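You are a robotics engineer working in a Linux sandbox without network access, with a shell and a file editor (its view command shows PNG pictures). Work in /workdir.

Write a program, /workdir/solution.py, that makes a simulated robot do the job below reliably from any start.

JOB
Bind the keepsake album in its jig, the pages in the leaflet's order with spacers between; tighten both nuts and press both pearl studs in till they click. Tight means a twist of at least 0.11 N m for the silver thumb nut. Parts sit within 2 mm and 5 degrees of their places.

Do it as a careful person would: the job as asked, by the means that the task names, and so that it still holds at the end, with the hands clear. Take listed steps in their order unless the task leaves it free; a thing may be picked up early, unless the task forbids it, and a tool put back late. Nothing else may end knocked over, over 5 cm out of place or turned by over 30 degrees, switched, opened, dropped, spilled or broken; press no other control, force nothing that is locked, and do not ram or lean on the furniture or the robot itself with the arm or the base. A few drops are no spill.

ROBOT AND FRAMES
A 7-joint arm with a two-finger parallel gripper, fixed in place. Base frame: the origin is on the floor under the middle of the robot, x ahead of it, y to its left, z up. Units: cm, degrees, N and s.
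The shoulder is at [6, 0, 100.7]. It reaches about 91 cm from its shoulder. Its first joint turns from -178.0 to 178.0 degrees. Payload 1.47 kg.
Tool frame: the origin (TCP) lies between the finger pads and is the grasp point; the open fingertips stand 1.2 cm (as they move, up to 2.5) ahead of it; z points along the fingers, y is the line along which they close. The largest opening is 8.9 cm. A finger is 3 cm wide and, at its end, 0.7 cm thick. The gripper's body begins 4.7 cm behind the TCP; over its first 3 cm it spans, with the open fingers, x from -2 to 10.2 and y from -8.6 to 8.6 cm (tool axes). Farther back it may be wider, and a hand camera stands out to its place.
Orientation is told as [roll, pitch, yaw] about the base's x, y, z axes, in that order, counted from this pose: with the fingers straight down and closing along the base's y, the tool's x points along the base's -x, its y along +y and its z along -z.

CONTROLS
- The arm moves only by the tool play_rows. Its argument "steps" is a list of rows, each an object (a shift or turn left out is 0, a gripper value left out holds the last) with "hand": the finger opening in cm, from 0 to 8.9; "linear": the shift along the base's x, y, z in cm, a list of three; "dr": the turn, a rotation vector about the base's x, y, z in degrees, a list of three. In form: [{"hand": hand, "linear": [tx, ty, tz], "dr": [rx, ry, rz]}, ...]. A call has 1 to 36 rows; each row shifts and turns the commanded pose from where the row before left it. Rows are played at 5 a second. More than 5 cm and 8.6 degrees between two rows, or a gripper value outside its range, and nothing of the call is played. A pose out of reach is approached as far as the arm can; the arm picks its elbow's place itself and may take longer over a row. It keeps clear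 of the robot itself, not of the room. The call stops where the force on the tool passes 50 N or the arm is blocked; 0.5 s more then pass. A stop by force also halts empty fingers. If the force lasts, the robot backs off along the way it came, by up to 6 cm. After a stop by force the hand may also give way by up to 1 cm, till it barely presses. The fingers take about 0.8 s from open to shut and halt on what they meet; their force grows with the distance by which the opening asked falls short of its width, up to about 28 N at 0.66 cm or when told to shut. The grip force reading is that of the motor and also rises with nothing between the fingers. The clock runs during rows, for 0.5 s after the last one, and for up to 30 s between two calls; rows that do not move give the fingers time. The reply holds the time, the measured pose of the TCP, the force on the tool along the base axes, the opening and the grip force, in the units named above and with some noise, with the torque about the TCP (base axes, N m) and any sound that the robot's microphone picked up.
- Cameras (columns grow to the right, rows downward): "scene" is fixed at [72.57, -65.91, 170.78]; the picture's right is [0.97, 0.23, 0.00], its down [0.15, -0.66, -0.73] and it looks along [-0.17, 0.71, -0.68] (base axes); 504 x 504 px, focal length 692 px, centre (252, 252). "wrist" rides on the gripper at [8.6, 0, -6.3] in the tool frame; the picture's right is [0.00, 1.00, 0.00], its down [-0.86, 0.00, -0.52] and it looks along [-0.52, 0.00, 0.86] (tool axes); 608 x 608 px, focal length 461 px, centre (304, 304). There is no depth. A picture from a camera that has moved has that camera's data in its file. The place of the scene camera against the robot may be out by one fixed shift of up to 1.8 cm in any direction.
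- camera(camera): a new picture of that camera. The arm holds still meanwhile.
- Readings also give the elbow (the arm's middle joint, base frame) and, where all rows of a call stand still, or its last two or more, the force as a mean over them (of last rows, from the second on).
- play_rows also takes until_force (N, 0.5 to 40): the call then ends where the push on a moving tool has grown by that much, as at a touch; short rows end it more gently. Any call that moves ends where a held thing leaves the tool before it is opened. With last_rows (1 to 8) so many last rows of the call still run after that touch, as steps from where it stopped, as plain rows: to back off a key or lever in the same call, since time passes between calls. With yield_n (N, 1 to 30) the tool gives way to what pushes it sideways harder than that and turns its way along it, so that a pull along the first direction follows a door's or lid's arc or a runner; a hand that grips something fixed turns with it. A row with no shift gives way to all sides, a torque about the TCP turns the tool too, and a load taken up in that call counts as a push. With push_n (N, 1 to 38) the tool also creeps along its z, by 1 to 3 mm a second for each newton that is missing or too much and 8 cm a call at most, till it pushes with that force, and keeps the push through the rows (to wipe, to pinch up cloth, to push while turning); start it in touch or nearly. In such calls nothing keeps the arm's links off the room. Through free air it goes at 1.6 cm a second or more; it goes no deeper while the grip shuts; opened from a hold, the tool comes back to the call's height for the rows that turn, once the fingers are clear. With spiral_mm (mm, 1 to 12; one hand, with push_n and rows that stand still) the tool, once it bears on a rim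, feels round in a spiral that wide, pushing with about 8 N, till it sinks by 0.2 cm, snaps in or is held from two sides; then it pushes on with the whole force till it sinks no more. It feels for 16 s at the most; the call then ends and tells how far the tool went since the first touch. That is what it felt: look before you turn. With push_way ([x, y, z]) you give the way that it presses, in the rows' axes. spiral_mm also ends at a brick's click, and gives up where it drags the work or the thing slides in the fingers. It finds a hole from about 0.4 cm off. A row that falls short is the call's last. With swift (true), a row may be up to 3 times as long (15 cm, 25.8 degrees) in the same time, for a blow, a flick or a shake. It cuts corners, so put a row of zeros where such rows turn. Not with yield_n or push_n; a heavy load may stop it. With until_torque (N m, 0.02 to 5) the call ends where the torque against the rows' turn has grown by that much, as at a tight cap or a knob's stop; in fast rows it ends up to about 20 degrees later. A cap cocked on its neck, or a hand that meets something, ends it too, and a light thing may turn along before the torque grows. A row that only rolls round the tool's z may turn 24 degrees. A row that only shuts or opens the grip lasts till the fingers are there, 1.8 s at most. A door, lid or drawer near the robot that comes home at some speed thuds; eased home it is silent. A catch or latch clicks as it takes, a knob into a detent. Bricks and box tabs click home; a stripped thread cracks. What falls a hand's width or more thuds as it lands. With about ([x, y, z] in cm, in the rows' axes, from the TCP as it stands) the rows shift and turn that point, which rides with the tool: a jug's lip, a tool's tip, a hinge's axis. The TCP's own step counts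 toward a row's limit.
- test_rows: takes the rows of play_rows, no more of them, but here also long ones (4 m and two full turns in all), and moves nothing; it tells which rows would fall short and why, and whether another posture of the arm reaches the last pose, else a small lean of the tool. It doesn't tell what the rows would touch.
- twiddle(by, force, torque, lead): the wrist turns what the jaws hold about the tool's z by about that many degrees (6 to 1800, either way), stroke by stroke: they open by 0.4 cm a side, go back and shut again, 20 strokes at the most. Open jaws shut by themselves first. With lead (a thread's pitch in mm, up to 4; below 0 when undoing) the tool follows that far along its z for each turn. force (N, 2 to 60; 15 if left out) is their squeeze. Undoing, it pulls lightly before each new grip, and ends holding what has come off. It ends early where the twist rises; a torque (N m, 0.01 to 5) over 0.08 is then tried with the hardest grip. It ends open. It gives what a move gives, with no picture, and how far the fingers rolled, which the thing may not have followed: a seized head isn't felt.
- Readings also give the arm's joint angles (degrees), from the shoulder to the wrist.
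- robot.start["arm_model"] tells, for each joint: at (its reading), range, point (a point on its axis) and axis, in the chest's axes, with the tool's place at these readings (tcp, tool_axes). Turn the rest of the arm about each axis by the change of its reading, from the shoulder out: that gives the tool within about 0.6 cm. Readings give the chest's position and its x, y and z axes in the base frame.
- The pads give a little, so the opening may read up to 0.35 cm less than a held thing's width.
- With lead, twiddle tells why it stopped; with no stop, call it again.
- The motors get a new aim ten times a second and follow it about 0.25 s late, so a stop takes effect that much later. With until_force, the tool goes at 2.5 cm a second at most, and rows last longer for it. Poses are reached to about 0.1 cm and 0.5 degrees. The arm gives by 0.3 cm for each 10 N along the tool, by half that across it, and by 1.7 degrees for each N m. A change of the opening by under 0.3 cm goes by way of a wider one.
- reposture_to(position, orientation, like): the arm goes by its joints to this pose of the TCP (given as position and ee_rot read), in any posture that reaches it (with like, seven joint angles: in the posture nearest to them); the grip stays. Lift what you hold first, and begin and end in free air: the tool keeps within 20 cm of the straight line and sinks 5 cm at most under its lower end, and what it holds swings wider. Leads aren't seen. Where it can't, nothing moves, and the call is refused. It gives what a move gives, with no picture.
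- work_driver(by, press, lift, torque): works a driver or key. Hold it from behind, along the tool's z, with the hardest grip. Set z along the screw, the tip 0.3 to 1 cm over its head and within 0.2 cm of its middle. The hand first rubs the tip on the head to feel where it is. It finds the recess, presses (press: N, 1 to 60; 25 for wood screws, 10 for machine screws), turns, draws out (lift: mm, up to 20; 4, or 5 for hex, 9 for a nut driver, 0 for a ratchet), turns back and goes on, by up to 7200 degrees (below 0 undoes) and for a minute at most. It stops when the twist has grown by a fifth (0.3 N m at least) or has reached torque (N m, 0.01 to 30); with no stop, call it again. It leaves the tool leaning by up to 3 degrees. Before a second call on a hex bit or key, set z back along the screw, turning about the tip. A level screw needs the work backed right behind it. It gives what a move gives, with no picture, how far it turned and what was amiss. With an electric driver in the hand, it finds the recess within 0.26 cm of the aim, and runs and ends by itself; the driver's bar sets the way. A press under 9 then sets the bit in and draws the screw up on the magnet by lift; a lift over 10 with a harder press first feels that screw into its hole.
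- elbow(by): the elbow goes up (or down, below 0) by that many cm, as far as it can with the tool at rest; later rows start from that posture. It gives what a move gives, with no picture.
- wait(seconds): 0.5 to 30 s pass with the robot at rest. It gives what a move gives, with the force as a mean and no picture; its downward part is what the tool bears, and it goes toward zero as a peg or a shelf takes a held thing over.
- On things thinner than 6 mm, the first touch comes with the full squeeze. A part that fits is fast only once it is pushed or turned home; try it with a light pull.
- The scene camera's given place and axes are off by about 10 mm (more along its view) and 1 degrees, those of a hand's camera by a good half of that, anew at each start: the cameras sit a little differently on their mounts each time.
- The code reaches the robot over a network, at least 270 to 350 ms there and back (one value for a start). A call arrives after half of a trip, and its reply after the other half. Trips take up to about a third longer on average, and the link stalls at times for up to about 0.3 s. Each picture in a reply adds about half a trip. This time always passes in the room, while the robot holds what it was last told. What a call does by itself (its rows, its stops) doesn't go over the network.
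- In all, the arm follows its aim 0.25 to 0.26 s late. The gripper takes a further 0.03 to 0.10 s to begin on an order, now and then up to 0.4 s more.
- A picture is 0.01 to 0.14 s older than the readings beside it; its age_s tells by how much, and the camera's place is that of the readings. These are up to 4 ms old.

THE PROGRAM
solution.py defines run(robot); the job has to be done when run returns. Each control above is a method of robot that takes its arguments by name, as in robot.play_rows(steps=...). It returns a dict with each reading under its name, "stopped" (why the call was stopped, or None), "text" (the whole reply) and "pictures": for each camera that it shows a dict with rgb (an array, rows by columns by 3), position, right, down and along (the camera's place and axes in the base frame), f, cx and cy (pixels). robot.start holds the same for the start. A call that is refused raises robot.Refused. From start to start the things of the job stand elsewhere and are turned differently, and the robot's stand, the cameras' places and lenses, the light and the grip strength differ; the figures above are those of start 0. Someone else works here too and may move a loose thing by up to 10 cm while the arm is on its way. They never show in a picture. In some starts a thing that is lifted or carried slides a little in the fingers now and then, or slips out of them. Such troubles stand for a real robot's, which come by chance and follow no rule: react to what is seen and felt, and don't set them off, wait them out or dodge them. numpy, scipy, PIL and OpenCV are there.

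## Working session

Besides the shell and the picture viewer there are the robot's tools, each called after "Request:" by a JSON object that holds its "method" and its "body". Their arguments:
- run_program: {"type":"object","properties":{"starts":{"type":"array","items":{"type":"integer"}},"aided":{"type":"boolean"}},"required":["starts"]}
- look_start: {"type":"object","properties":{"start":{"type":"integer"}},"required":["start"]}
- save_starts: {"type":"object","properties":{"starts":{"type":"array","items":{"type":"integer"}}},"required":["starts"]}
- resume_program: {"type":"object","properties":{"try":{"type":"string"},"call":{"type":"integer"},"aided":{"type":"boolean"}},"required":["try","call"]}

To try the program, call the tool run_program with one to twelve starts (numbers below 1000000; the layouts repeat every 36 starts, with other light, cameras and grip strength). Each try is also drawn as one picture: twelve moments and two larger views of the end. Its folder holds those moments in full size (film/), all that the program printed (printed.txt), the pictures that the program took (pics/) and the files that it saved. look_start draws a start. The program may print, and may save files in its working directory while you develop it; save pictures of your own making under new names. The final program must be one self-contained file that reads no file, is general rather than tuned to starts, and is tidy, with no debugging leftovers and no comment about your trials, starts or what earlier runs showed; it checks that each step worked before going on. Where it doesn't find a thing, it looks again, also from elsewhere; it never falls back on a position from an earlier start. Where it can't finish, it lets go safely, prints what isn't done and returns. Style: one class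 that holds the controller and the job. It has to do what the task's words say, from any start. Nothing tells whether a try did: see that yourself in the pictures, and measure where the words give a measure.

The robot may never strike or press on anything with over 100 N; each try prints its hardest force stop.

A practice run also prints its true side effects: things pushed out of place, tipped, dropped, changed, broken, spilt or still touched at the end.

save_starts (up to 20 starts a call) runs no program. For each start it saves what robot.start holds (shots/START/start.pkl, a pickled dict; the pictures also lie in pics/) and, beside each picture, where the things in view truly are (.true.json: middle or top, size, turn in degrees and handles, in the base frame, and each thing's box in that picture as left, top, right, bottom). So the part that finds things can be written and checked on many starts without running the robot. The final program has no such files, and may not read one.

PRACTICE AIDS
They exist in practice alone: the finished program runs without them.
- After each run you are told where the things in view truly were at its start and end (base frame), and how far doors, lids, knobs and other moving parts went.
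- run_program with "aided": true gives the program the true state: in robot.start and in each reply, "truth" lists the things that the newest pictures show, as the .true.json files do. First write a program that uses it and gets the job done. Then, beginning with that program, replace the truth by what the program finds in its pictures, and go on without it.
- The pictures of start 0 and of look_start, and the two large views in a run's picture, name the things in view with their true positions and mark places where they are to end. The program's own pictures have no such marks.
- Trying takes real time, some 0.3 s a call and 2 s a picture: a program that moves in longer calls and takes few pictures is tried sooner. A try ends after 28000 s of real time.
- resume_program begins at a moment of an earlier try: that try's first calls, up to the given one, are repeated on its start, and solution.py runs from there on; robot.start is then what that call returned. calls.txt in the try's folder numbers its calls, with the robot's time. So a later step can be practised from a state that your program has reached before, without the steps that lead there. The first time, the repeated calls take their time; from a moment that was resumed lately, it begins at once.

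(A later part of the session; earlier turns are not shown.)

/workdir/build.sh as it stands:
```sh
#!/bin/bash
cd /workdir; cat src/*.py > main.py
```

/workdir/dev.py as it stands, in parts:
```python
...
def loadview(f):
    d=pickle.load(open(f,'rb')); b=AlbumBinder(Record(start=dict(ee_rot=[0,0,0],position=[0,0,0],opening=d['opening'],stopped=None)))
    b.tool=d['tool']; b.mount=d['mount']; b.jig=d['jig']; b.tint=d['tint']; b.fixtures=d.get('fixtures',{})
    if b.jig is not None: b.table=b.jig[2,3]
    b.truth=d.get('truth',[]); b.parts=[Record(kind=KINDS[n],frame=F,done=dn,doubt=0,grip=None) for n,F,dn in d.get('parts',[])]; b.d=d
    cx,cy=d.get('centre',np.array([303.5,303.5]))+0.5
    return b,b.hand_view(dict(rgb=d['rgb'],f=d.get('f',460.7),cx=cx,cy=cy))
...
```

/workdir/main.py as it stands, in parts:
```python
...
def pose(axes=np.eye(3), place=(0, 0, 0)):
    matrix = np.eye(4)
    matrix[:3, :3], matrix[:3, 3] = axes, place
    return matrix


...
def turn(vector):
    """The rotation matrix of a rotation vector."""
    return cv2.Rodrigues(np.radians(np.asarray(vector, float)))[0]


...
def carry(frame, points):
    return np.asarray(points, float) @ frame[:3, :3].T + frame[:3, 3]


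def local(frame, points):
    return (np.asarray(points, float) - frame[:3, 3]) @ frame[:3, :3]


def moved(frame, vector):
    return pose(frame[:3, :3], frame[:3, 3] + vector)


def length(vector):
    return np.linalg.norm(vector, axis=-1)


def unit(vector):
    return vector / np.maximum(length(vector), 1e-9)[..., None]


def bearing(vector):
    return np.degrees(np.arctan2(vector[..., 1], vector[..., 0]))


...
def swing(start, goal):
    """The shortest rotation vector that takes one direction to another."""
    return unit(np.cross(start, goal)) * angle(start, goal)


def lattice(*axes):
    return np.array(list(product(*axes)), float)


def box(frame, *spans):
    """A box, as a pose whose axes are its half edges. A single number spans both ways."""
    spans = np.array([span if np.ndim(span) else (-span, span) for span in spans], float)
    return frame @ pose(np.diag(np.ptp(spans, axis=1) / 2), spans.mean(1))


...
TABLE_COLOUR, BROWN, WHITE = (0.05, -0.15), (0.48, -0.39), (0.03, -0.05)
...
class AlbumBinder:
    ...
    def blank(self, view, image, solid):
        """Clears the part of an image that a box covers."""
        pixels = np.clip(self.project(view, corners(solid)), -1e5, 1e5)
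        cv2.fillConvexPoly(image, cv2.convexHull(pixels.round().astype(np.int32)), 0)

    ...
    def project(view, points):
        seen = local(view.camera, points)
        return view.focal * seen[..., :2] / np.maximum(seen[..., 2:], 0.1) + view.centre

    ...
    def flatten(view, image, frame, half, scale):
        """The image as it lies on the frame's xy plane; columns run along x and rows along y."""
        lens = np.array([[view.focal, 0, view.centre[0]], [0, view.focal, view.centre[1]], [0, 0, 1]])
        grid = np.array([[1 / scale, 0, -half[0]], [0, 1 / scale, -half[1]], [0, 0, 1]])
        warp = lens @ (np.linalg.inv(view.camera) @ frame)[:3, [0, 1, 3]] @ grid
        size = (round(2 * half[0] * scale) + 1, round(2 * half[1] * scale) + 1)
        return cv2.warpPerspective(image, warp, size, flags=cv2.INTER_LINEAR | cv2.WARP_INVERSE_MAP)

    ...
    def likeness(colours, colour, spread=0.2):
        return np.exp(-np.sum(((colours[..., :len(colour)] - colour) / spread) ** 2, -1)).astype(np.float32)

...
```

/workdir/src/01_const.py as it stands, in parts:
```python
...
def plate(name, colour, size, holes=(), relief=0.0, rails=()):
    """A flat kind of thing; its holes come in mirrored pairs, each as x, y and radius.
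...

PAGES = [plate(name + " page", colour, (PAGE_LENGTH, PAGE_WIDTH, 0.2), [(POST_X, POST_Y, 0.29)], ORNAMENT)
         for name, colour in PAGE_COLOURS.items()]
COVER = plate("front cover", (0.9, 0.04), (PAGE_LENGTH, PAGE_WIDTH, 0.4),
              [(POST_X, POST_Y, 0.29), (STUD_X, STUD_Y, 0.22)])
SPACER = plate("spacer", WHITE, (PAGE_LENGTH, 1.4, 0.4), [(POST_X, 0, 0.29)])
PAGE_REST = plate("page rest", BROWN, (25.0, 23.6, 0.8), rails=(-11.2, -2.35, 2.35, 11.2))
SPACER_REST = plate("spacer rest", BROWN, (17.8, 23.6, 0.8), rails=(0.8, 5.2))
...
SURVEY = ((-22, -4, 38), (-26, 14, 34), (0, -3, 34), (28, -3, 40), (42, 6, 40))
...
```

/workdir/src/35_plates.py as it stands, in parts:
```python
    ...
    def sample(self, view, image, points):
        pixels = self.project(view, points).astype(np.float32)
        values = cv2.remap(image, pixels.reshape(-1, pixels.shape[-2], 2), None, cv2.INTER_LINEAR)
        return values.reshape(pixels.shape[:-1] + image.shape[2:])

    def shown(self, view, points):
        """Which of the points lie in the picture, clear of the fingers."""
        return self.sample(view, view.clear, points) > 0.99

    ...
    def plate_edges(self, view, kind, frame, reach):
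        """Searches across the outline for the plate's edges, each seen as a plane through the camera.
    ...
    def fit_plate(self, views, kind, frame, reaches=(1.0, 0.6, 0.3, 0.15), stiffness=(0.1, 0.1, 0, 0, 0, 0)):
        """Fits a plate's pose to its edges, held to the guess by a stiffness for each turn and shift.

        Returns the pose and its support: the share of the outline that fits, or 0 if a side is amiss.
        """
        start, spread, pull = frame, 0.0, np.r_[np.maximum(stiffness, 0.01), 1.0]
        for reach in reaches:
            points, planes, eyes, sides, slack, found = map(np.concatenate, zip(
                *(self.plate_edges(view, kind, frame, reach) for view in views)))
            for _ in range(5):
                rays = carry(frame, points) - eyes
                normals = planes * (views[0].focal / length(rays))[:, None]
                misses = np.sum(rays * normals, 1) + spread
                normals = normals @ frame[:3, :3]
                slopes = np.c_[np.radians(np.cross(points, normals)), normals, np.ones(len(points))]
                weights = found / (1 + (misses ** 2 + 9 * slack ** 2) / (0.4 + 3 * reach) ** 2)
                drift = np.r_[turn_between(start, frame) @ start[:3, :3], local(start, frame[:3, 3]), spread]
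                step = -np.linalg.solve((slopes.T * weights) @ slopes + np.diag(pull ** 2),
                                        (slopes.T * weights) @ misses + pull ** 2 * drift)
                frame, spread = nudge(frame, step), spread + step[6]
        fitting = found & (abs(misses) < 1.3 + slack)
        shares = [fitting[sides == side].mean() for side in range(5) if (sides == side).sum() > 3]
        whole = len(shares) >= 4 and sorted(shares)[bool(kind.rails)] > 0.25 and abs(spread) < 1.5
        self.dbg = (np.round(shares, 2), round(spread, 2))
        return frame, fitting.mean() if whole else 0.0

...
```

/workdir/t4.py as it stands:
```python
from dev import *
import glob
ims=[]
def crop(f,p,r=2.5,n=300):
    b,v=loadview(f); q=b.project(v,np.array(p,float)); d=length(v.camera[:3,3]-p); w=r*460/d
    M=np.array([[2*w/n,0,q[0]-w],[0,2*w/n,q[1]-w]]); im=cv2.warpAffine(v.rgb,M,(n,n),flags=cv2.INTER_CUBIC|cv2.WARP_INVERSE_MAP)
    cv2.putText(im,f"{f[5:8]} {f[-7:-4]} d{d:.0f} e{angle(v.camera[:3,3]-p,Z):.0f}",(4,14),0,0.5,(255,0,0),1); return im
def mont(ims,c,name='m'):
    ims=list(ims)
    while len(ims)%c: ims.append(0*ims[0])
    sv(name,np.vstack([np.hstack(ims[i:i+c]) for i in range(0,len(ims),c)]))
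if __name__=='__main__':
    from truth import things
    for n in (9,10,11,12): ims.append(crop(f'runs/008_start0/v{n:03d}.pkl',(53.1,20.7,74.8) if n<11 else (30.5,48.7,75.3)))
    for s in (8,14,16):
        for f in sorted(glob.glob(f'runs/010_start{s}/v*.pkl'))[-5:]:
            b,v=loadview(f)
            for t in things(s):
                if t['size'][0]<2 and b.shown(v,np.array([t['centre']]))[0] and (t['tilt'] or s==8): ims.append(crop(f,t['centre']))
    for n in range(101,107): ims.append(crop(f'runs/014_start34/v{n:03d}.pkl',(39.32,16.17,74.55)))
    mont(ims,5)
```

```bash
cd /workdir && cat > t5.py <<'E'
from t4 import *
import glob
ims=[]
for s,pat in ((104,'v23*'),(80,'v23*'),(88,'v22*'),(86,'v20*'),(87,'v21*')):
    for f in sorted(glob.glob(f'runs/019_start{s}/{pat}.pkl')):
        b,v=loadview(f)
        c=[t for t in b.truth if t['size'][0]<2.2]
        if not c: print(f,'none'); continue
        t=min(c,key=lambda t:length(b.project(v,np.array(t['centre']))-v.centre)); print(f,t)
        ims.append(crop(f,t['centre'],2.0))
mont(ims,5)
E
python3 t5.py
```

```text
runs/019_start104/v231.pkl {'name': 'pearl stud', 'centre': [46.7, 31.5, 74.8], 'size': [1.5, 1.5, 1.5], 'yaw': 144.0, 'tilt': 0, 'foot_top_z': [74.0, 75.5]}
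runs/019_start104/v232.pkl {'name': 'pearl stud', 'centre': [54.6, 27.5, 74.4], 'size': [1.5, 1.5, 1.5], 'yaw': -180.0, 'tilt': 0, 'foot_top_z': [73.6, 75.2]}
runs/019_start104/v233.pkl {'name': 'pearl stud', 'centre': [54.6, 27.5, 74.4], 'size': [1.5, 1.5, 1.5], 'yaw': -180.0, 'tilt': 0, 'foot_top_z': [73.6, 75.2]}
runs/019_start80/v231.pkl {'name': 'pearl stud', 'centre': [15.7, 46.6, 74.8], 'size': [1.5, 1.5, 1.5], 'yaw': -93.0, 'tilt': 180, 'foot_top_z': [74.0, 75.5]}
runs/019_start80/v232.pkl {'name': 'pearl stud', 'centre': [15.7, 46.6, 74.8], 'size': [1.5, 1.5, 1.5], 'yaw': -93.0, 'tilt': 180, 'foot_top_z': [74.0, 75.5]}
runs/019_start80/v233.pkl {'name': 'pearl stud', 'centre': [15.7, 46.6, 74.8], 'size': [1.5, 1.5, 1.5], 'yaw': -93.0, 'tilt': 180, 'foot_top_z': [74.0, 75.5]}
runs/019_start88/v221.pkl {'name': 'silver thumb nut', 'centre': [32.0, 52.5, 74.9], 'size': [1.8, 1.7, 1.1], 'yaw': 49.0, 'tilt': 90, 'foot_top_z': [73.7, 76.0]}
runs/019_start86/v201.pkl {'name': 'silver thumb nut', 'centre': [36.0, 50.2, 74.8], 'size': [1.8, 1.7, 1.1], 'yaw': -119.0, 'tilt': 31, 'foot_top_z': [73.7, 75.8]}
runs/019_start86/v202.pkl {'name': 'silver thumb nut', 'centre': [36.0, 50.2, 74.8], 'size': [1.8, 1.7, 1.1], 'yaw': -119.0, 'tilt': 31, 'foot_top_z': [73.7, 75.8]}
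runs/019_start86/v203.pkl {'name': 'silver thumb nut', 'centre': [36.0, 50.2, 74.8], 'size': [1.8, 1.7, 1.1], 'yaw': -119.0, 'tilt': 31, 'foot_top_z': [73.7, 75.8]}
runs/019_start87/v211.pkl {'name': 'pearl stud', 'centre': [53.1, 24.8, 74.8], 'size': [1.5, 1.5, 1.5], 'yaw': 44.0, 'tilt': 0, 'foot_top_z': [74.0, 75.5]}
runs/019_start87/v212.pkl {'name': 'pearl stud', 'centre': [53.1, 24.8, 74.8], 'size': [1.5, 1.5, 1.5], 'yaw': 44.0, 'tilt': 0, 'foot_top_z': [74.0, 75.5]}
runs/019_start87/v213.pkl {'name': 'pearl stud', 'centre': [53.1, 24.8, 74.8], 'size': [1.5, 1.5, 1.5], 'yaw': 44.0, 'tilt': 0, 'foot_top_z': [74.0, 75.5]}
```

View /workdir/v/m.png

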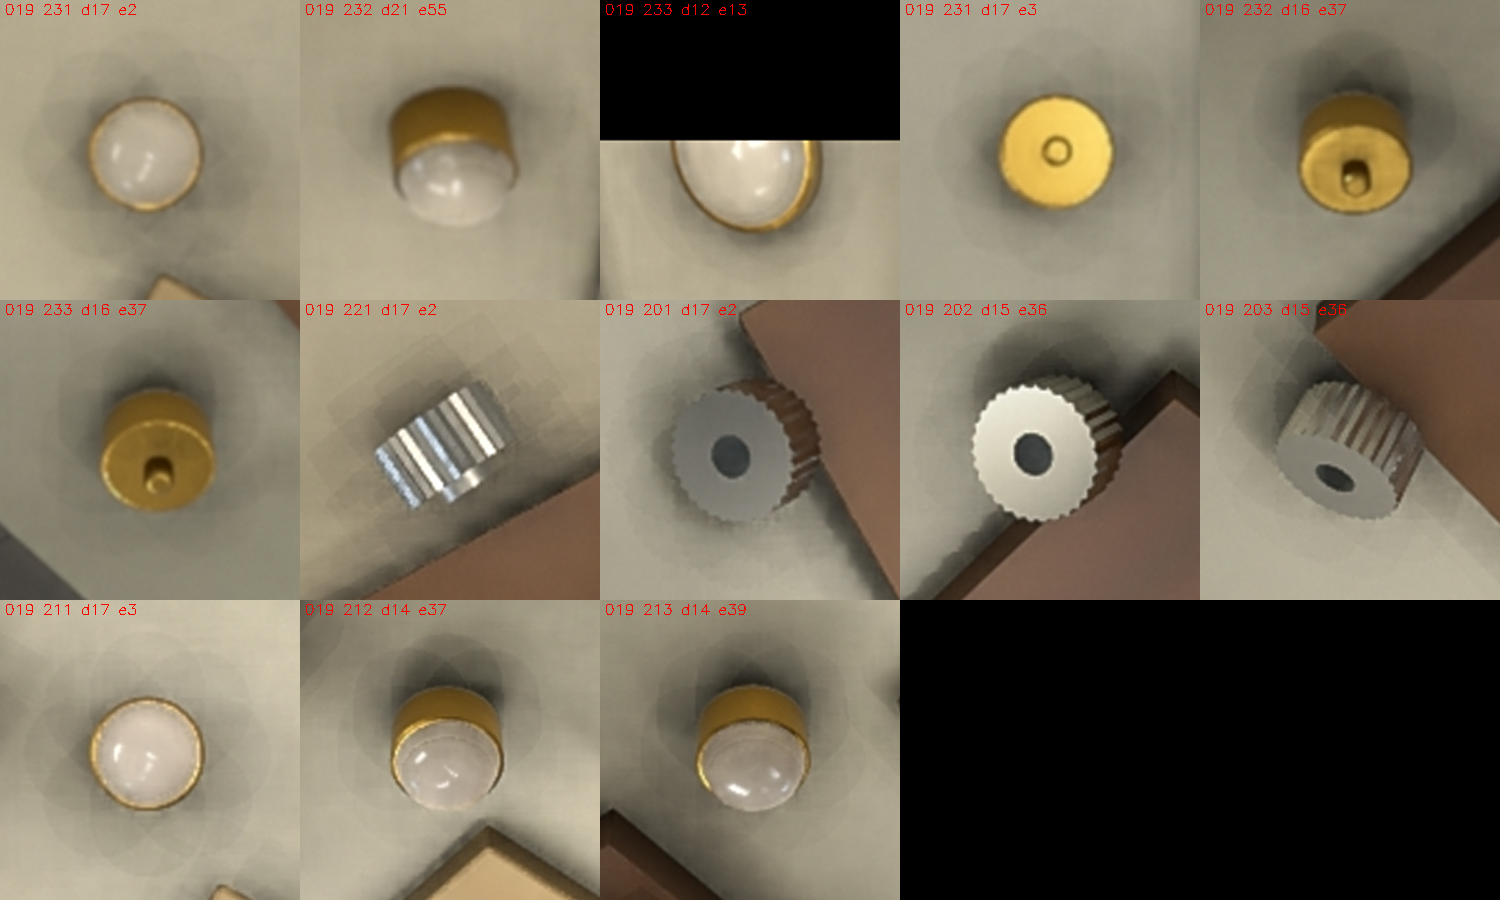

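```bash
cd /workdir && python3 - <<'E'
s=open('src/01_const.py').read()
s=s.replace('''

PAGES = [plate(''','''

def turned(name, profile, rims, brass=(0, 0)):
    """A round kind of thing, by its profile and its sharp rims, each as radius and height.

    Its skin has points on the surface with their normals; it is brass between two heights.
    """
    profile, rows = np.array(profile, float), []
    for low, high in zip(profile, profile[1:]):
        count = int(length(high - low) / 0.1) + 1
        rows += [(*(low + (high - low) * (k + 0.5) / count), *unit(high - low)[::-1] * (1, -1)) for k in range(count)]
    rows, radius = np.array(rows), profile[:, 0].max()
    spokes = np.array([turn(Z * yaw)[0] for yaw in range(0, 360, 8)])
    return Record(name=name, flat=False, width=2 * radius, profile=profile, meridian=rows, brass=brass,
                  spans=(radius, radius, (profile[0, 1], profile[-1, 1])),
                  rims=np.concatenate([r * spokes + z * Z for r, z in rims]),
                  skin=np.concatenate([r * spokes[::4] + z * Z for r, z, _, _ in rows[::2]]))


PAGES = [plate(''')
s=s.replace('''PAGE_REST = plate(''','''NUT = turned("thumb nut", [(0, -0.65), (0.38, -0.65), (0.38, -0.45), (0.87, -0.45), (0.87, 0.45), (0, 0.45)],
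             [(0.87, 0.45), (0.87, -0.45), (0.27, 0.45), (0.38, -0.65)])
STUD = turned("pearl stud", [(0, -0.75), (0.18, -0.75), (0.18, -0.35), (0.75, -0.35), (0.75, 0.35), (0.67, 0.35),
                             (0.6, 0.52), (0.45, 0.65), (0.25, 0.72), (0, 0.75)],
              [(0.75, 0.35), (0.75, -0.35), (0.18, -0.75)], brass=(-1, 0.36))
PAGE_REST = plate(''')
open('src/01_const.py','w').write(s)
s=open('src/35_plates.py').read()
s=s.replace("*(self.plate_edges(view, kind, frame, reach) for view in views)))","*(edges(view, kind, frame, reach) for view in views)))")
s=s.replace("""        start, spread, pull = frame, 0.0, np.r_[np.maximum(stiffness, 0.01), 1.0]
""","""        start, spread, pull = frame, 0.0, np.r_[np.maximum(stiffness, 0.01), 1.0 if kind.flat else 30.0]
        edges = self.plate_edges if kind.flat else self.round_edges
""")
s=s.replace("sorted(shares)[bool(kind.rails)]","sorted(shares)[bool(not kind.flat or kind.rails)]")
open('src/35_plates.py','w').write(s)
E
cat > src/38_rounds.py <<'E'

    # ---------------------------------------------------------------- finding nuts and studs

    @staticmethod
    def unhidden(kind, points, ray):
        """Which points of a round part its own body leaves in sight along a ray."""
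        steps = points[:, None] + np.arange(0.1, 1.9, 0.12)[:, None] * ray
        radii, heights = kind.profile.T
        body = np.interp(steps[..., 2], 0.97 * heights + np.arange(len(heights)) * 1e-4, radii, 0, 0)
        return (length(steps[..., :2]) > body - 0.02).all(1)

    def contour(self, kind, ray):
        """Evenly spread points on a round part's rims and outline as seen along a ray, with normals."""
        radius, height, outward, upward = kind.meridian.T
        cosine = -upward * ray[2] / np.maximum(outward * length(ray[:2]), 1e-9)
        grazed = np.tile((abs(cosine) < 1) & (outward > 0.1), 2)
        azimuth = np.arctan2(ray[1], ray[0]) + np.outer((-1, 1), np.arccos(np.clip(cosine, -1, 1))).ravel()
        spokes = np.c_[np.cos(azimuth), np.sin(azimuth), 0 * azimuth]
        radius, height, outward, upward = np.tile(kind.meridian, (2, 1)).T[..., None]
        points = np.r_[kind.rims, (radius * spokes + height * Z)[grazed]]
        normals = np.r_[unit(np.cross(np.cross(Z, kind.rims), ray)), (outward * spokes + upward * Z)[grazed]]
        seen = self.unhidden(kind, points, ray)
        points, normals = points[seen], normals[seen]
        crowded = np.tril(length(np.cross(points[:, None] - points, ray)) < 0.07, -1)
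        keep = np.ones(len(points), bool)
        for index in np.flatnonzero(crowded.any(1)):
            keep[index] = not (crowded[index] & keep).any()
        return points[keep], normals[keep]

    @staticmethod
    def grain(view):
        """The picture's edges as complex numbers: their strength up to 1, and twice their direction."""
        if not hasattr(view, "grain"):
            slopes = cv2.Sobel(view.colour, -1, 1, 0, scale=1 / 8) + 1j * cv2.Sobel(view.colour, -1, 0, 1, scale=1 / 8)
            view.grain = (slopes ** 2).sum(2) / ((abs(slopes) ** 2).sum(2) + 0.035 ** 2) * view.clear
            view.brass = np.clip((-view.colour[..., 1] - 0.45) / 0.3, 0, 1) * view.clear
        return view.grain

    def round_scores(self, view, kind, frame, shifts):
        """How well a round part explains the picture at this pose, for each shift in pixels."""
        def pick(image, points):
            pixels = np.clip((self.project(view, points) + shifts[:, None]).round().astype(int), 0, len(image) - 1)
            return image[pixels[..., 1], pixels[..., 0]]

        ray = unit(local(frame, view.camera[:3, 3]))
        points, normals = self.contour(kind, ray)
        points, beside = carry(frame, points), carry(frame, points + 0.1 * normals)
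        across = unit(self.project(view, beside) - self.project(view, points)) @ (1, -1j)
        edges = ((pick(self.grain(view), points) * across ** 2).real - 0.3) @ self.shown(view, points)
        skin = kind.skin[self.unhidden(kind, kind.skin, ray)]
        brass = (skin[:, 2] > kind.brass[0]) & (skin[:, 2] < kind.brass[1])
        colours = pick(view.brass, carry(frame, skin))
        return edges + 30 * np.where(brass, colours - 0.4, -colours).mean(1)

    def round_edges(self, view, kind, frame, reach):
        """Searches across a round part's contour for its edges; returns what plate_edges does."""
        eye = view.camera[:3, 3]
        ray = unit(local(frame, eye))
        points, normals = self.contour(kind, ray)
        stride = length(frame[:3, 3] - eye) / view.focal / 2
        offsets = np.arange(-round(reach / stride) - 4, round(reach / stride) + 5) * stride
        lines = carry(frame, points[:, None] + normals[:, None] * offsets[:, None])
        slope = length(gaussian_filter1d(np.sqrt(self.sample(view, view.rgb, lines)), 1.2, 1, order=1))
        best = (slope * np.exp(-(offsets / reach) ** 2)).argmax(1)
        near = slope ** 4 * (abs(np.arange(len(offsets)) - best[:, None]) <= 3) + 1e-12
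        seen = carry(frame, points + normals * (near @ offsets / near.sum(1))[:, None])
        planes = unit(np.cross(seen - eye, np.cross(ray, normals) @ frame[:3, :3].T))
        sides = (bearing(self.project(view, seen) - self.project(view, frame[:3, 3])) // 90 % 4).astype(int)
        found = slope[np.arange(len(points)), best] > 0.1
        usable = self.shown(view, lines[:, 3:-3]).all(1)
        return [column[usable] for column in (points, planes, 0 * points + eye, sides, 0.0 * sides, found)]

    def round_guesses(self, view, kind, place, spacing=20):
        """Poses of a round part near a place, with their scores, the likeliest first."""
        scale = view.focal / local(view.camera, place)[2]
        shifts = lattice(*[np.arange(-9, 10) * max(1, round(0.07 * scale))] * 2)
        guesses = []
        for tilt in np.linspace(0, 180, 180 // spacing + 1):
            for yaw in np.linspace(0, 360, int(360 / spacing * np.sin(np.radians(tilt))) + 1, endpoint=False):
                frame = pose(turn(turn(Z * yaw)[0] * tilt), place)
                scores = self.round_scores(view, kind, frame, shifts)
                aside = view.camera[:3, :2] @ shifts[scores.argmax()] / scale
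                guesses.append((scores.max(), moved(frame, aside)))
        return sorted(guesses, key=lambda guess: -guess[0])

    def small_things(self, view, around, radius, height=0.9):
        """Places where edges of all directions crowd together, the strongest first."""
        scale, plane = 10, moved(self.jig, np.r_[(around - self.jig[:3, 3])[:2], height])
        grain = self.grain(view)
        open_view = cv2.erode(view.clear, np.ones((5, 5)))
        for solid in self.fixtures["leaflet"] + self.fixtures["jig"][:1] + [
                box(part.frame, *part.kind.spans) for part in self.parts if part.kind.flat and part.frame is not None]:
            self.blank(view, open_view, solid)
        whole, real, imaginary = (cv2.GaussianBlur(self.flatten(view, np.float32(image * open_view), plane,
                                                                (radius, radius), scale), (0, 0), 0.6 * scale)
                                  for image in (abs(grain), grain.real, grain.imag))
        crowd = whole - np.hypot(real, imaginary)
        peaks = np.argwhere((crowd == cv2.dilate(crowd, np.ones((15, 15)))) & (crowd > 0.04))
        peaks = sorted(peaks, key=lambda peak: -crowd[tuple(peak)])
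        self.dbg = [crowd[tuple(peak)] for peak in peaks]
        return [carry(plane, (*(peak[::-1] / scale - radius), 0)) for peak in peaks]
E
./build.sh; cat > t6.py <<'E'
from t4 import *
import glob,time
from multiprocessing import Pool
def one(f):
    out=[]
    b,v=loadview(f); k=int(f[-5])-1; spot=carry(b.jig,(*SURVEY[k][:2],0))
    b2,_=loadview(sorted(glob.glob(f[:-8]+'v2*.pkl'))[0]); b.parts=b2.parts
    T=[t for t in b.truth if t['size'][0]<2.2 and b.shown(v,np.array([t['centre']]))[0]]
    t0=time.time(); P=b.small_things(v,spot,26); cr=b.dbg; o=f"{f[14:]} n={len(P)} "; hit=set()
    for i,p in enumerate(P[:14]):
        t=[t for t in T if length((p-t['centre'])[:2])<1.2]
        sc=[b.round_guesses(v,kd,p,30)[0] for kd in (NUT,STUD)]
        if t: hit.add(tuple(t[0]['centre'])); o+=f"[{t[0]['name'][0]}{t[0]['tilt']} #{i} {cr[i]:.2f} {sc[0][0]:.0f}/{sc[1][0]:.0f}] "
        elif max(sc[0][0],sc[1][0])>10: o+=f"(x{local(b.jig,p)[:2].round().astype(int)} {cr[i]:.2f} {sc[0][0]:.0f}/{sc[1][0]:.0f}) "
    o+=' MISS '+str([(t['name'][0],b.project(v,np.array(t['centre'])).round()) for t in T if tuple(t['centre']) not in hit]) if len(hit)<len(T) else ''
    return o+f" {time.time()-t0:.1f}s"
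if __name__=='__main__':
    fs=[f for s in (72,80,86,88,87) for f in sorted(glob.glob(f'runs/019_start{s}/v10*.pkl'))]
    for o in Pool(4).map(one,fs): print(o)
E
nproc; OMP_NUM_THREADS=1 python3 t6.py
```

```text
2
72/v101.pkl n=129 [p0 #0 0.62 29/24] [s0 #1 0.57 56/23] [s0 #2 0.57 55/23] (x[-34   7] 0.46 17/2) (x[-16 -13] 0.40 22/3) (x[-15 -13] 0.40 21/1) (x[-15  -9] 0.37 20/4) (x[-19 -13] 0.35 16/4) (x[-19  -9] 0.35 14/2) (x[-15   4] 0.35 26/3)  28.2s
72/v102.pkl n=64 [s0 #0 0.55 54/25] [p0 #1 0.53 23/26] (x[-16  -5] 0.50 17/9) (x[-19  -4] 0.49 22/3) (x[-19  -1] 0.47 13/1) (x[-16   0] 0.45 13/4) [s0 #6 0.44 15/15] (x[-15  -5] 0.42 13/1) (x[-19   4] 0.39 11/1) (x[-15   7] 0.38 16/0) (x[-14  -8] 0.37 14/7)  27.8s
72/v103.pkl n=70 [p0 #0 0.52 23/20] [p0 #1 0.49 13/15] (x[-16  -9] 0.44 22/4) (x[-21 -12] 0.44 14/3) (x[-16  -5] 0.42 27/4) (x[-16   4] 0.38 24/4) (x[-12   7] 0.38 11/-3) (x[17 -8] 0.37 16/11) (x[-16   0] 0.37 25/4)  29.0s
72/v104.pkl n=59 (x[ 41 -29] 0.81 -0/12) [p0 #2 0.56 17/16] (x[ 39 -20] 0.52 15/-0) (x[30  8] 0.48 13/4) (x[38 -9] 0.45 11/2) (x[24 -8] 0.43 12/4) (x[17 -8] 0.39 13/-4) (x[25  2] 0.38 13/9) (x[38  0] 0.35 15/-1)  27.8s
72/v105.pkl n=71 (x[30  8] 0.57 14/3) (x[24 -8] 0.52 18/-1) (x[38  0] 0.48 13/4) (x[32 28] 0.47 15/5) (x[24  0] 0.46 21/2) (x[56 14] 0.46 11/1) (x[50 26] 0.44 14/-2)  29.3s
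80/v101.pkl n=125 [p180 #0 0.57 14/48] [s0 #1 0.56 57/24] [p0 #2 0.54 18/25] (x[-34   6] 0.47 24/2) (x[-13 -28] 0.40 11/0) (x[-15   3] 0.39 23/2) (x[-15  -1] 0.38 24/0) (x[-14  -1] 0.38 22/5) (x[-15  -5] 0.38 22/3) (x[-14  -5] 0.37 19/5) (x[-14  -9] 0.37 19/2)  27.2s
80/v102.pkl n=61 [s0 #0 0.59 55/19] (x[-18  -5] 0.49 23/3) (x[-15  -5] 0.48 15/9) (x[-15  -1] 0.47 14/4) (x[-18  -1] 0.46 18/-1) (x[-20  -5] 0.43 17/6) (x[-18   3] 0.42 20/0) (x[-13  -5] 0.42 23/3) (x[-20  -1] 0.41 15/0) (x[-14   3] 0.41 12/-2) (x[-34  18] 0.40 14/-0)  28.6s
80/v103.pkl n=70 [s0 #0 0.49 50/22] (x[18 -9] 0.44 11/6) (x[-11 -25] 0.42 10/-0) (x[-15   3] 0.40 25/5) (x[-19  -1] 0.39 17/-2) (x[-19  -5] 0.37 11/-2) (x[-15  -5] 0.37 22/1) (x[-14  -3] 0.37 17/-3)  26.5s
80/v104.pkl n=62 (x[32  7] 0.50 18/5) [s0 #3 0.49 27/8] (x[ 23 -20] 0.49 14/-2) (x[ 22 -23] 0.44 11/-3) (x[26 -9] 0.41 13/2) (x[26  1] 0.39 10/6)  27.0s
80/v105.pkl n=78 (x[31  7] 0.58 13/3) (x[32 27] 0.48 20/3) (x[56 13] 0.47 10/3) (x[50 26] 0.45 11/-1) (x[26 -1] 0.41 18/2)  26.8s
86/v101.pkl n=123 [p0 #0 0.60 30/26] [s0 #1 0.49 45/21] (x[-34   6] 0.45 17/3) [s31 #4 0.43 32/10] (x[-14  -9] 0.40 22/3) [s31 #8 0.40 30/13] (x[-15 -13] 0.40 18/5) (x[-18 -13] 0.39 10/5)  26.1s
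86/v102.pkl n=49 [s31 #0 0.57 43/17] [p0 #1 0.52 26/25] (x[-18  -5] 0.47 16/3) (x[-18  -1] 0.47 11/2) (x[-19  -5] 0.42 25/7) (x[-18   3] 0.41 18/2) (x[-20  -1] 0.41 15/1) (x[-15  -5] 0.41 13/8) (x[-14   7] 0.37 19/0) (x[-19   7] 0.36 12/0)  27.1s
86/v103.pkl n=84 [p0 #0 0.61 12/23] [p0 #1 0.50 18/23] [s0 #3 0.45 53/18] (x[-15   3] 0.38 26/9)  26.3s
86/v104.pkl n=58 [p0 #1 0.57 17/22] (x[ 32 -13] 0.53 17/-0) (x[ 19 -20] 0.53 13/-2) (x[25  6] 0.47 16/7) (x[ 19 -10] 0.40 14/6) (x[11 -9] 0.38 13/-2) (x[33  2] 0.37 12/-2) (x[ 16 -20] 0.37 17/9) (x[20  1] 0.36 15/7) (x[ 19 -23] 0.35 11/-3)  27.9s
86/v105.pkl n=79 (x[25  6] 0.60 21/5) (x[32 27] 0.51 16/5) (x[50 26] 0.45 12/-1) (x[ 18 -10] 0.45 13/12) (x[33 -3] 0.44 16/6)  26.4s
88/v101.pkl n=134 [p0 #0 0.62 29/28] [p0 #1 0.60 22/23] [s90 #2 0.56 5/-0] [s0 #3 0.46 39/15] (x[-34   7] 0.45 18/1) (x[-17 -14] 0.41 15/5) (x[-15 -14] 0.38 16/3) (x[-13 -15] 0.38 17/2) (x[-14   3] 0.38 15/-1) (x[-12   3] 0.36 14/5) (x[-13  -6] 0.36 20/5)  26.8s
88/v102.pkl n=57 [s90 #0 0.63 17/14] (x[-17  -6] 0.53 17/4) [p0 #2 0.51 24/24] [s0 #3 0.49 53/20] (x[-18  -6] 0.49 19/3) (x[-17  -2] 0.48 11/-1) (x[-18  -2] 0.46 17/1) (x[-17   2] 0.45 12/-1) (x[-13   6] 0.43 11/2) (x[-21  -3] 0.40 14/3) (x[-21  -7] 0.40 13/-1) (x[-17   6] 0.39 14/-0)  28.3s
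88/v103.pkl n=84 [p0 #0 0.55 14/23] [p0 #1 0.49 21/25] (x[-14 -15] 0.40 11/1) (x[-14 -11] 0.38 17/1) (x[-12 -15] 0.36 14/1) (x[13 -3] 0.36 12/2)  25.7s
88/v104.pkl n=59 (x[ 39 -20] 0.52 16/1) (x[26  5] 0.42 12/5) (x[ 21 -11] 0.42 13/5) (x[34 -3] 0.37 18/2) (x[36  2] 0.37 14/5) (x[ 13 -11] 0.37 12/-1) (x[21 -1] 0.34 16/14) (x[13 -1] 0.34 9/12)  28.3s
88/v105.pkl n=75 (x[26  5] 0.56 15/5) (x[ 21 -11] 0.54 10/1) (x[21 -3] 0.52 13/4) (x[ 34 -11] 0.50 14/9) (x[56 13] 0.48 11/4) (x[ 54 -20] 0.48 12/4) (x[33 28] 0.48 16/2) (x[34 -3] 0.48 10/5)  24.5s
87/v101.pkl n=126 [p0 #0 0.60 22/29] [p0 #1 0.59 26/24] [s0 #5 0.48 40/15] (x[-19 -15] 0.46 12/-0) (x[-34   7] 0.45 19/3) (x[-16 -15] 0.41 19/4) (x[-15 -15] 0.40 16/-1) (x[-15 -11] 0.36 14/0)  28.4s
87/v102.pkl n=61 [p0 #0 0.61 15/23] [p0 #2 0.54 19/24] (x[-16  -7] 0.50 15/7) (x[-19  -7] 0.50 23/4) (x[-16  -3] 0.48 18/5) (x[-20  -7] 0.48 24/2) (x[-20  -3] 0.47 24/1) (x[-19  -3] 0.47 16/2) (x[-16   1] 0.46 10/-0) (x[-19   1] 0.42 20/-1) (x[-15   5] 0.42 12/3)  25.0s
87/v103.pkl n=77 [p0 #0 0.54 25/28] [s0 #3 0.42 52/17] [s0 #4 0.41 46/12] (x[-16 -11] 0.38 15/1) (x[-16  -7] 0.36 17/3) (x[-14   3] 0.36 11/-2) (x[-14  -1] 0.35 15/-3)  28.6s
87/v104.pkl n=62 (x[ 16 -20] 0.61 14/4) (x[ 44 -20] 0.51 14/-2) [s0 #5 0.48 37/16] (x[26  6] 0.43 11/2) (x[ 35 -10] 0.39 11/2) (x[ 21 -10] 0.37 13/2) (x[13  0] 0.37 14/12) (x[ 13 -11] 0.37 19/-1)  24.3s
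87/v105.pkl n=76 (x[26  6] 0.55 18/4) (x[33 27] 0.48 18/2) (x[50 26] 0.45 14/-1) (x[34 -2] 0.42 16/3) (x[21 -2] 0.42 16/2) (x[21  0] 0.41 13/16)  12.7s
```

```bash
cd /workdir && cat > t7.py <<'E'
from t4 import *
ims=[]
for f in ('runs/019_start86/v101.pkl','runs/019_start80/v101.pkl','runs/019_start88/v102.pkl','runs/019_start87/v103.pkl'):
    b,v=loadview(f); g=np.clip((v.colour[...,1]+0.3)/0.35,0,1)*255; ims.append(np.dstack([g]*3))
mont(ims,2)
E
python3 t7.py
```

```text
(no output)
```

View /workdir/v/m.png

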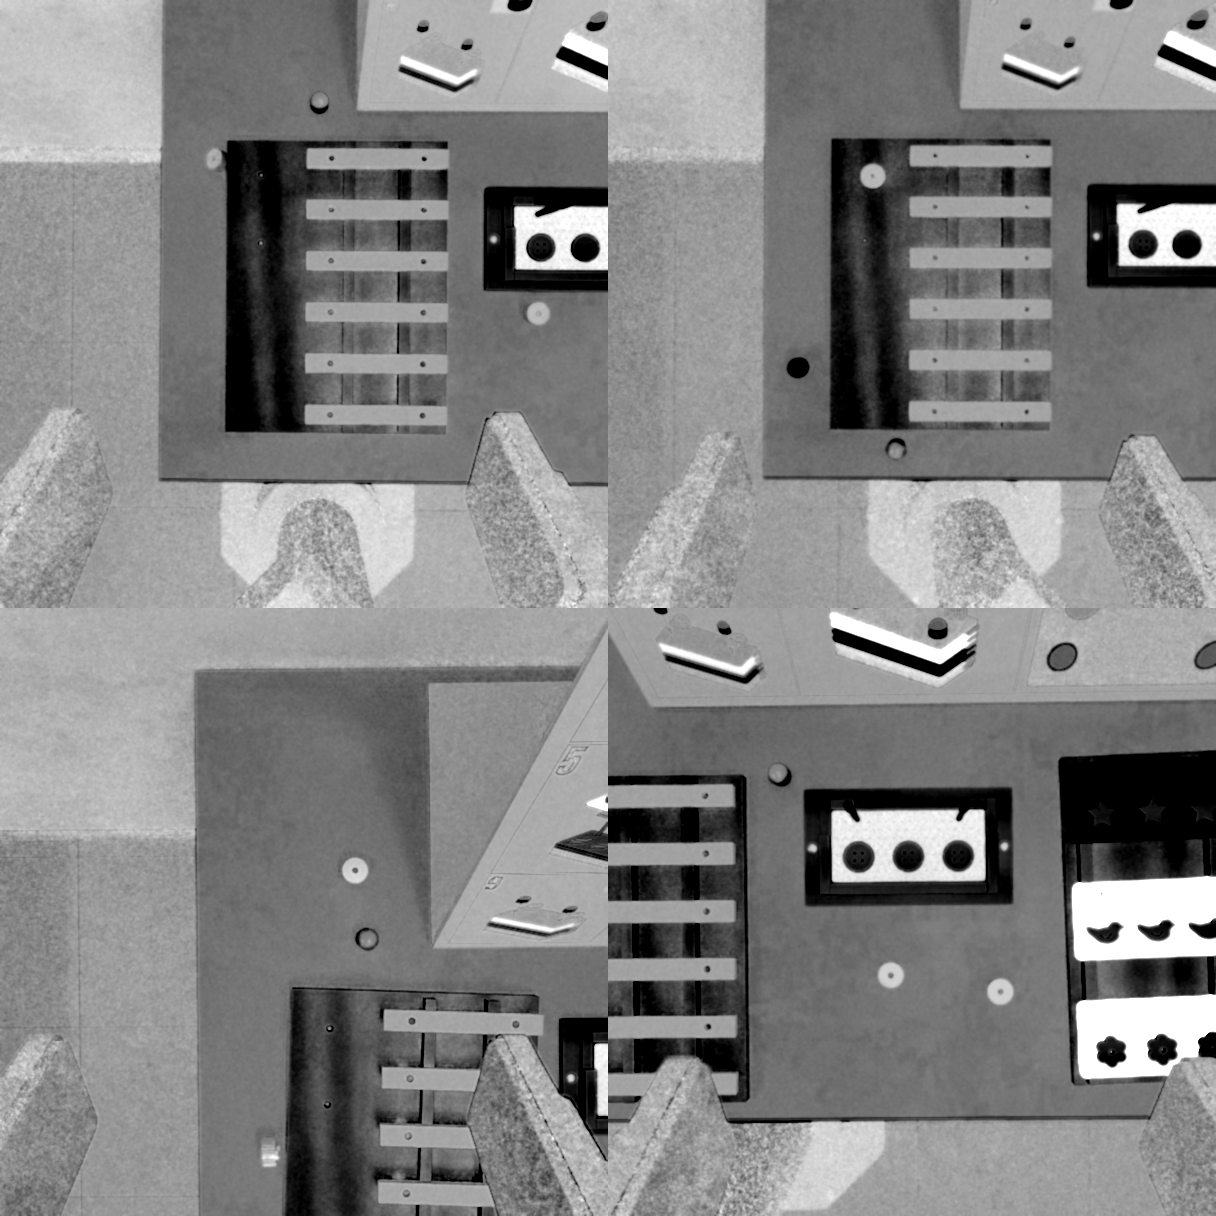

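```bash
cd /workdir && python3 - <<'E'
s=open('src/38_rounds.py').read()
i=s.index("    @staticmethod\n    def grain"); j=s.index("    def round_edges")
s=s[:i]+s[j:]
i=s.index("    def round_guesses")
s=s[:i]+'''    def round_guesses(self, view, kind, place):
        """Poses of a round part near a place, scored by edges and by brass, the likeliest first."""
        def pick(image, points):
            pixels = (self.project(view, points)[:, None] + shifts[:, None]).round().astype(int)
            return image[tuple(np.clip(pixels, 0, len(image) - 1).T[::-1])].T

        slopes = cv2.Sobel(view.colour, -1, 1, 0, scale=1 / 8) + 1j * cv2.Sobel(view.colour, -1, 0, 1, scale=1 / 8)
        grain = (slopes ** 2).sum(2) / ((abs(slopes) ** 2).sum(2) + 0.035 ** 2)
        brass = np.clip((-view.colour[..., 1] - 0.45) / 0.3, 0, 1) * view.clear
        scale, ray = view.focal / local(view.camera, place)[2], unit(view.camera[:3, 3] - place)
        shifts, guesses = lattice(*[np.arange(-7, 8) * max(1, round(0.07 * scale))] * 2), []
        for slant in range(0, 181, 12):
            own_ray = turn(Y * slant) @ Z
            rolls = np.linspace(0, 360, int(28 * own_ray[0]) + 1, endpoint=False)
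            frames = [pose(turn(ray * roll) @ turn(swing(Z, ray)) @ turn(-Y * slant), place) for roll in rolls]
            points, normals = self.contour(kind, own_ray)
            skin = kind.skin[self.unhidden(kind, kind.skin, own_ray)]
            golden = (skin[:, 2] > kind.brass[0]) & (skin[:, 2] < kind.brass[1])
            points, beside, skin = (np.array([carry(frame, spots) for frame in frames])
                                    for spots in (points, points + 0.1 * normals, skin))
            across = unit(self.project(view, beside) - self.project(view, points)) @ (1, -1j)
            edges = ((pick(grain, points) * across[:, None] ** 2).real - 0.3) * pick(view.clear, points)
            scores = edges.sum(2) + 40 * np.where(golden, pick(brass, skin) - 0.4, -pick(brass, skin)).mean(2)
            guesses += [(row.max(), moved(frame, view.camera[:3, :2] @ shifts[row.argmax()] / scale))
                        for row, frame in zip(scores, frames)]
        return sorted(guesses, key=lambda guess: -guess[0])

    def small_things(self, view, around, radius, height=0.9):
        """Compact spots that are bluer or yellower than the table: their kinds, places and strengths."""
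        scale, plane = 10, moved(self.jig, np.r_[(around - self.jig[:3, 3])[:2], height])
        free = cv2.erode(view.clear, np.ones((5, 5)), borderValue=0)
        plates = [box(part.frame, *part.kind.spans) for part in self.parts if part.kind.flat]
        for solid in self.fixtures["leaflet"] + self.fixtures["jig"] + plates:
            self.blank(view, free, solid)
        blue, light, free = (self.flatten(view, image, plane, (radius, radius), scale)
                             for image in (view.colour[..., 1], view.colour[..., 2], free))
        lines = [cv2.line(np.zeros((31, 31), np.uint8), (k, 0), (30 - k, 30), 1) for k in range(0, 30, 5)]
        lines += [line.T[::-1].copy() for line in lines]
        bluer, yellower = (np.min([cv2.morphologyEx(blue, way, line) for line in lines], 0) * (free > 0.99)
                           for way in (cv2.MORPH_TOPHAT, cv2.MORPH_BLACKHAT))
        silver = cv2.GaussianBlur(np.clip(bluer - 0.02, 0, 0.08) / 0.08 * (blue > -0.13), (0, 0), 0.5 * scale)
        brass = cv2.GaussianBlur(np.clip(yellower - 0.04, 0, 0.15) / 0.15, (0, 0), 0.5 * scale)
        strength = silver + brass
        peaks = np.argwhere((strength == cv2.dilate(strength, np.ones((19, 19)))) & (strength > 0.12))
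        return [(silver[tuple(peak)], brass[tuple(peak)], carry(plane, (*(peak[::-1] / scale - radius), 0)))
                for peak in sorted(peaks, key=lambda peak: -strength[tuple(peak)])]
'''
open('src/38_rounds.py','w').write(s)
E
./build.sh; cat > t6.py <<'E'
from t4 import *
import glob,time
from multiprocessing import Pool
def one(f):
    out=[]
    b,v=loadview(f); k=int(f[-5])-1; spot=carry(b.jig,(*SURVEY[k][:2],0))
    b2,_=loadview(sorted(glob.glob(f[:-8]+'v2*.pkl'))[0]); b.parts=b2.parts
    T=[t for t in b.truth if t['size'][0]<2.2 and b.shown(v,np.array([t['centre']]))[0]]
    hit=set()
    for s,br,p in b.small_things(v,spot,26):
        t=[t for t in T if length((p-t['centre'])[:2])<1.2]
        if t: hit.add(tuple(t[0]['centre'])); out.append((t[0]['name'][0],s,br,f[14:],t[0]['tilt']))
        else: out.append(('x',s,br,f[14:],local(b.jig,p)[:2].round().astype(int).tolist()))
    out+=[('m',0,0,f[14:],(t['name'][0],b.project(v,np.array(t['centre'])).round().tolist())) for t in T if tuple(t['centre']) not in hit]
    return out
if __name__=='__main__':
    R=sum(Pool(2).map(one,sorted(glob.glob(f'runs/019_start*/v10*.pkl'))),[])
    for c in 'spxm':
        L=sorted([r for r in R if r[0]==c],key=lambda r:(r[1]+r[2])*(-1 if c=='x' else 1)); print(c,len(L))
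        print('; '.join(f"{r[1]:.2f} {r[2]:.2f} {r[3][:-4]} {r[4]}" for r in L[:14]))
        if c in 'sp': print('brass range',np.percentile([r[2] for r in L],[0,5,50,95,100]),'silver',np.percentile([r[1] for r in L],[0,5,50,95,100]))
E
OMP_NUM_THREADS=1 python3 t6.py
```

```text
s 41
0.19 0.03 103/v101 0; 0.00 0.24 72/v102 0; 0.38 0.00 86/v101 31; 0.40 0.00 86/v102 31; 0.50 0.00 73/v104 0; 0.56 0.00 88/v102 90; 0.56 0.01 100/v103 0; 0.54 0.03 73/v103 0; 0.55 0.02 82/v102 0; 0.60 0.00 88/v101 90; 0.60 0.00 80/v104 0; 0.60 0.01 104/v103 0; 0.61 0.01 100/v102 0; 0.61 0.01 82/v101 0
brass range [0.   0.   0.01 0.03 0.24] silver [0.   0.38 0.68 0.86 0.86]
p 47
0.07 0.10 77/v101 0; 0.16 0.05 104/v102 0; 0.08 0.15 73/v102 0; 0.20 0.04 100/v102 0; 0.17 0.08 72/v102 0; 0.03 0.22 87/v101 0; 0.15 0.12 88/v103 0; 0.03 0.24 72/v103 0; 0.03 0.24 100/v103 0; 0.16 0.12 86/v103 0; 0.06 0.23 103/v101 0; 0.00 0.29 104/v102 0; 0.06 0.22 104/v103 0; 0.13 0.16 77/v103 0
brass range [0.04 0.07 0.24 0.43 0.77] silver [0.   0.   0.07 0.25 0.29]
x 441
0.02 0.75 77/v104 [41, -29]; 0.01 0.76 88/v104 [40, -29]; 0.01 0.75 80/v104 [40, -29]; 0.00 0.72 104/v104 [40, -29]; 0.01 0.70 82/v104 [40, -29]; 0.00 0.69 86/v104 [41, -29]; 0.00 0.67 87/v104 [41, -29]; 0.01 0.65 72/v104 [41, -29]; 0.00 0.66 98/v104 [40, -29]; 0.00 0.65 73/v104 [40, -29]; 0.02 0.62 72/v104 [42, -29]; 0.00 0.64 103/v104 [40, -29]; 0.00 0.64 104/v104 [42, -29]; 0.02 0.61 80/v104 [42, -29]
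m 1
0.00 0.00 77/v101 ('s', [230.0, 3.0])
```

```bash
cd /workdir && python3 - <<'E'
s=open('src/38_rounds.py').read()
s=s.replace('''        free = cv2.erode(view.clear, np.ones((5, 5)), borderValue=0)
''','''        bare = np.uint8(self.likeness(view.colour, TABLE_COLOUR, 0.05) * view.clear > 0.5)
        bare = cv2.findNonZero(cv2.morphologyEx(bare * (view.colour[..., 2] > 4), cv2.MORPH_OPEN, np.ones((13, 13))))
        if bare is None:
            return []
        free = cv2.fillConvexPoly(0 * view.clear, cv2.convexHull(bare), 1) * cv2.erode(view.clear, np.ones((5, 5)))
''').replace('''        blue, light, free = (self.flatten(view, image, plane, (radius, radius), scale)
                             for image in (view.colour[..., 1], view.colour[..., 2], free))''','''        blue, free = (self.flatten(view, image, plane, (radius, radius), scale) for image in (view.colour[..., 1], free))''')
s=s.replace("""        bluer, yellower = (""","""        blue = np.maximum(blue, -0.3)
        bluer, yellower = (""")
open('src/38_rounds.py','w').write(s)
E
./build.sh; sed -i 's/L\[:14\]/L[:(30 if c=="x" else 6)]/' t6.py; OMP_NUM_THREADS=1 python3 t6.py
```

```text
s 40
0.19 0.03 103/v101 0; 0.38 0.00 86/v101 31; 0.40 0.00 86/v102 31; 0.50 0.00 73/v104 0; 0.56 0.00 88/v102 90; 0.56 0.01 100/v103 0
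brass range [0.   0.   0.   0.03 0.04] silver [0.19 0.4  0.7  0.86 0.86]
p 47
0.07 0.09 77/v101 0; 0.10 0.10 73/v102 0; 0.16 0.05 104/v102 0; 0.03 0.19 87/v101 0; 0.07 0.15 104/v103 0; 0.03 0.19 100/v103 0
brass range [0.04 0.06 0.19 0.34 0.52] silver [0.   0.   0.08 0.26 0.31]
x 198
0.17 0.39 82/v105 [36, 23]; 0.14 0.38 103/v105 [36, 23]; 0.19 0.33 100/v105 [36, 22]; 0.22 0.30 73/v105 [36, 22]; 0.21 0.30 88/v105 [36, 22]; 0.20 0.31 77/v105 [36, 23]; 0.20 0.30 104/v105 [36, 22]; 0.20 0.30 80/v105 [36, 22]; 0.20 0.30 86/v105 [36, 22]; 0.19 0.30 72/v105 [36, 23]; 0.21 0.28 98/v105 [36, 22]; 0.38 0.09 82/v105 [34, 23]; 0.19 0.27 87/v105 [36, 22]; 0.33 0.09 103/v105 [34, 23]; 0.35 0.00 98/v104 [48, 21]; 0.00 0.34 80/v104 [17, -8]; 0.00 0.34 103/v104 [17, -11]; 0.32 0.00 86/v104 [48, 21]; 0.00 0.32 80/v103 [21, -8]; 0.00 0.31 98/v102 [-14, 4]; 0.00 0.31 72/v101 [-15, 5]; 0.01 0.30 82/v102 [-13, 2]; 0.00 0.31 86/v101 [-14, 4]; 0.30 0.00 80/v104 [48, 21]; 0.00 0.30 73/v104 [14, -10]; 0.00 0.30 87/v103 [-21, -18]; 0.00 0.30 88/v101 [-13, 3]; 0.00 0.30 72/v103 [21, -15]; 0.00 0.30 72/v102 [-15, 4]; 0.00 0.29 80/v102 [-14, 4]
m 2
0.00 0.00 72/v102 ('s', [294.0, 606.0]); 0.00 0.00 77/v101 ('s', [230.0, 3.0])
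```

```bash
cd /workdir && python3 - <<'E'
s=open('src/38_rounds.py').read()
s=s.replace("for image in (view.colour[..., 1], free))","\n                      for image in (view.colour[..., 1] + 0.55 * view.colour[..., 0], free))")
s=s.replace("""        blue = np.maximum(blue, -0.3)
""","")
s=s.replace("* (blue > -0.13)","* (abs(blue) < 0.1)")
s=s.replace("np.clip(yellower - 0.04, 0, 0.15) / 0.15","np.clip(-0.18 - blue, 0, 0.15) / 0.15 * (yellower > 0.06)")
s=s.replace("        strength = silver + brass\n","        strength = (silver + brass) * (cv2.blur(np.float32(abs(blue + 0.12) < 0.06), (45, 45)) > 0.35)\n")
open('src/38_rounds.py','w').write(s)
E
./build.sh; OMP_NUM_THREADS=1 python3 t6.py
```

```text
s 37
0.12 0.00 72/v101 0; 0.16 0.00 98/v101 0; 0.16 0.00 72/v101 0; 0.00 0.16 72/v102 0; 0.20 0.00 86/v101 31; 0.23 0.00 72/v102 0
brass range [0.   0.   0.   0.   0.16] silver [0.   0.16 0.46 0.73 0.79]
p 47
0.12 0.02 77/v101 0; 0.01 0.14 87/v101 0; 0.14 0.02 72/v102 0; 0.12 0.04 86/v103 0; 0.05 0.13 72/v103 0; 0.13 0.06 77/v103 0
brass range [0.   0.01 0.17 0.38 0.74] silver [0.   0.   0.08 0.22 0.3 ]
x 99
0.00 0.29 103/v103 [-19, 4]; 0.00 0.28 103/v103 [-19, 0]; 0.00 0.26 87/v103 [-19, -2]; 0.01 0.25 103/v103 [-14, 5]; 0.00 0.24 88/v103 [-17, 3]; 0.00 0.24 77/v103 [-19, 0]; 0.00 0.24 77/v103 [-19, 5]; 0.00 0.23 72/v103 [-19, 5]; 0.00 0.23 103/v103 [-14, -4]; 0.00 0.23 87/v103 [-19, 2]; 0.00 0.22 98/v103 [-18, 4]; 0.01 0.20 88/v103 [-17, -6]; 0.00 0.21 73/v103 [-18, 4]; 0.00 0.21 103/v103 [-14, 0]; 0.00 0.21 80/v103 [-19, 4]; 0.00 0.20 72/v103 [-19, 0]; 0.00 0.20 87/v103 [-20, -11]; 0.00 0.20 104/v103 [-17, 4]; 0.00 0.20 87/v103 [-19, -6]; 0.00 0.19 73/v103 [-14, 5]; 0.01 0.19 88/v103 [-17, -1]; 0.00 0.19 98/v103 [-18, 0]; 0.00 0.19 87/v103 [-19, -15]; 0.19 0.00 82/v102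 [-11, 5]; 0.00 0.19 80/v103 [-19, 0]; 0.00 0.19 86/v103 [-14, 0]; 0.00 0.18 77/v103 [-14, 5]; 0.00 0.18 88/v103 [-13, -2]; 0.00 0.18 86/v103 [-18, 4]; 0.18 0.00 82/v105 [39, -15]
m 5
0.00 0.00 103/v101 ('s', [271.0, 466.0]); 0.00 0.00 77/v101 ('s', [230.0, 3.0]); 0.00 0.00 80/v101 ('s', [267.0, 177.0]); 0.00 0.00 80/v102 ('s', [316.0, 420.0]); 0.00 0.00 98/v102 ('s', [304.0, 533.0])
```

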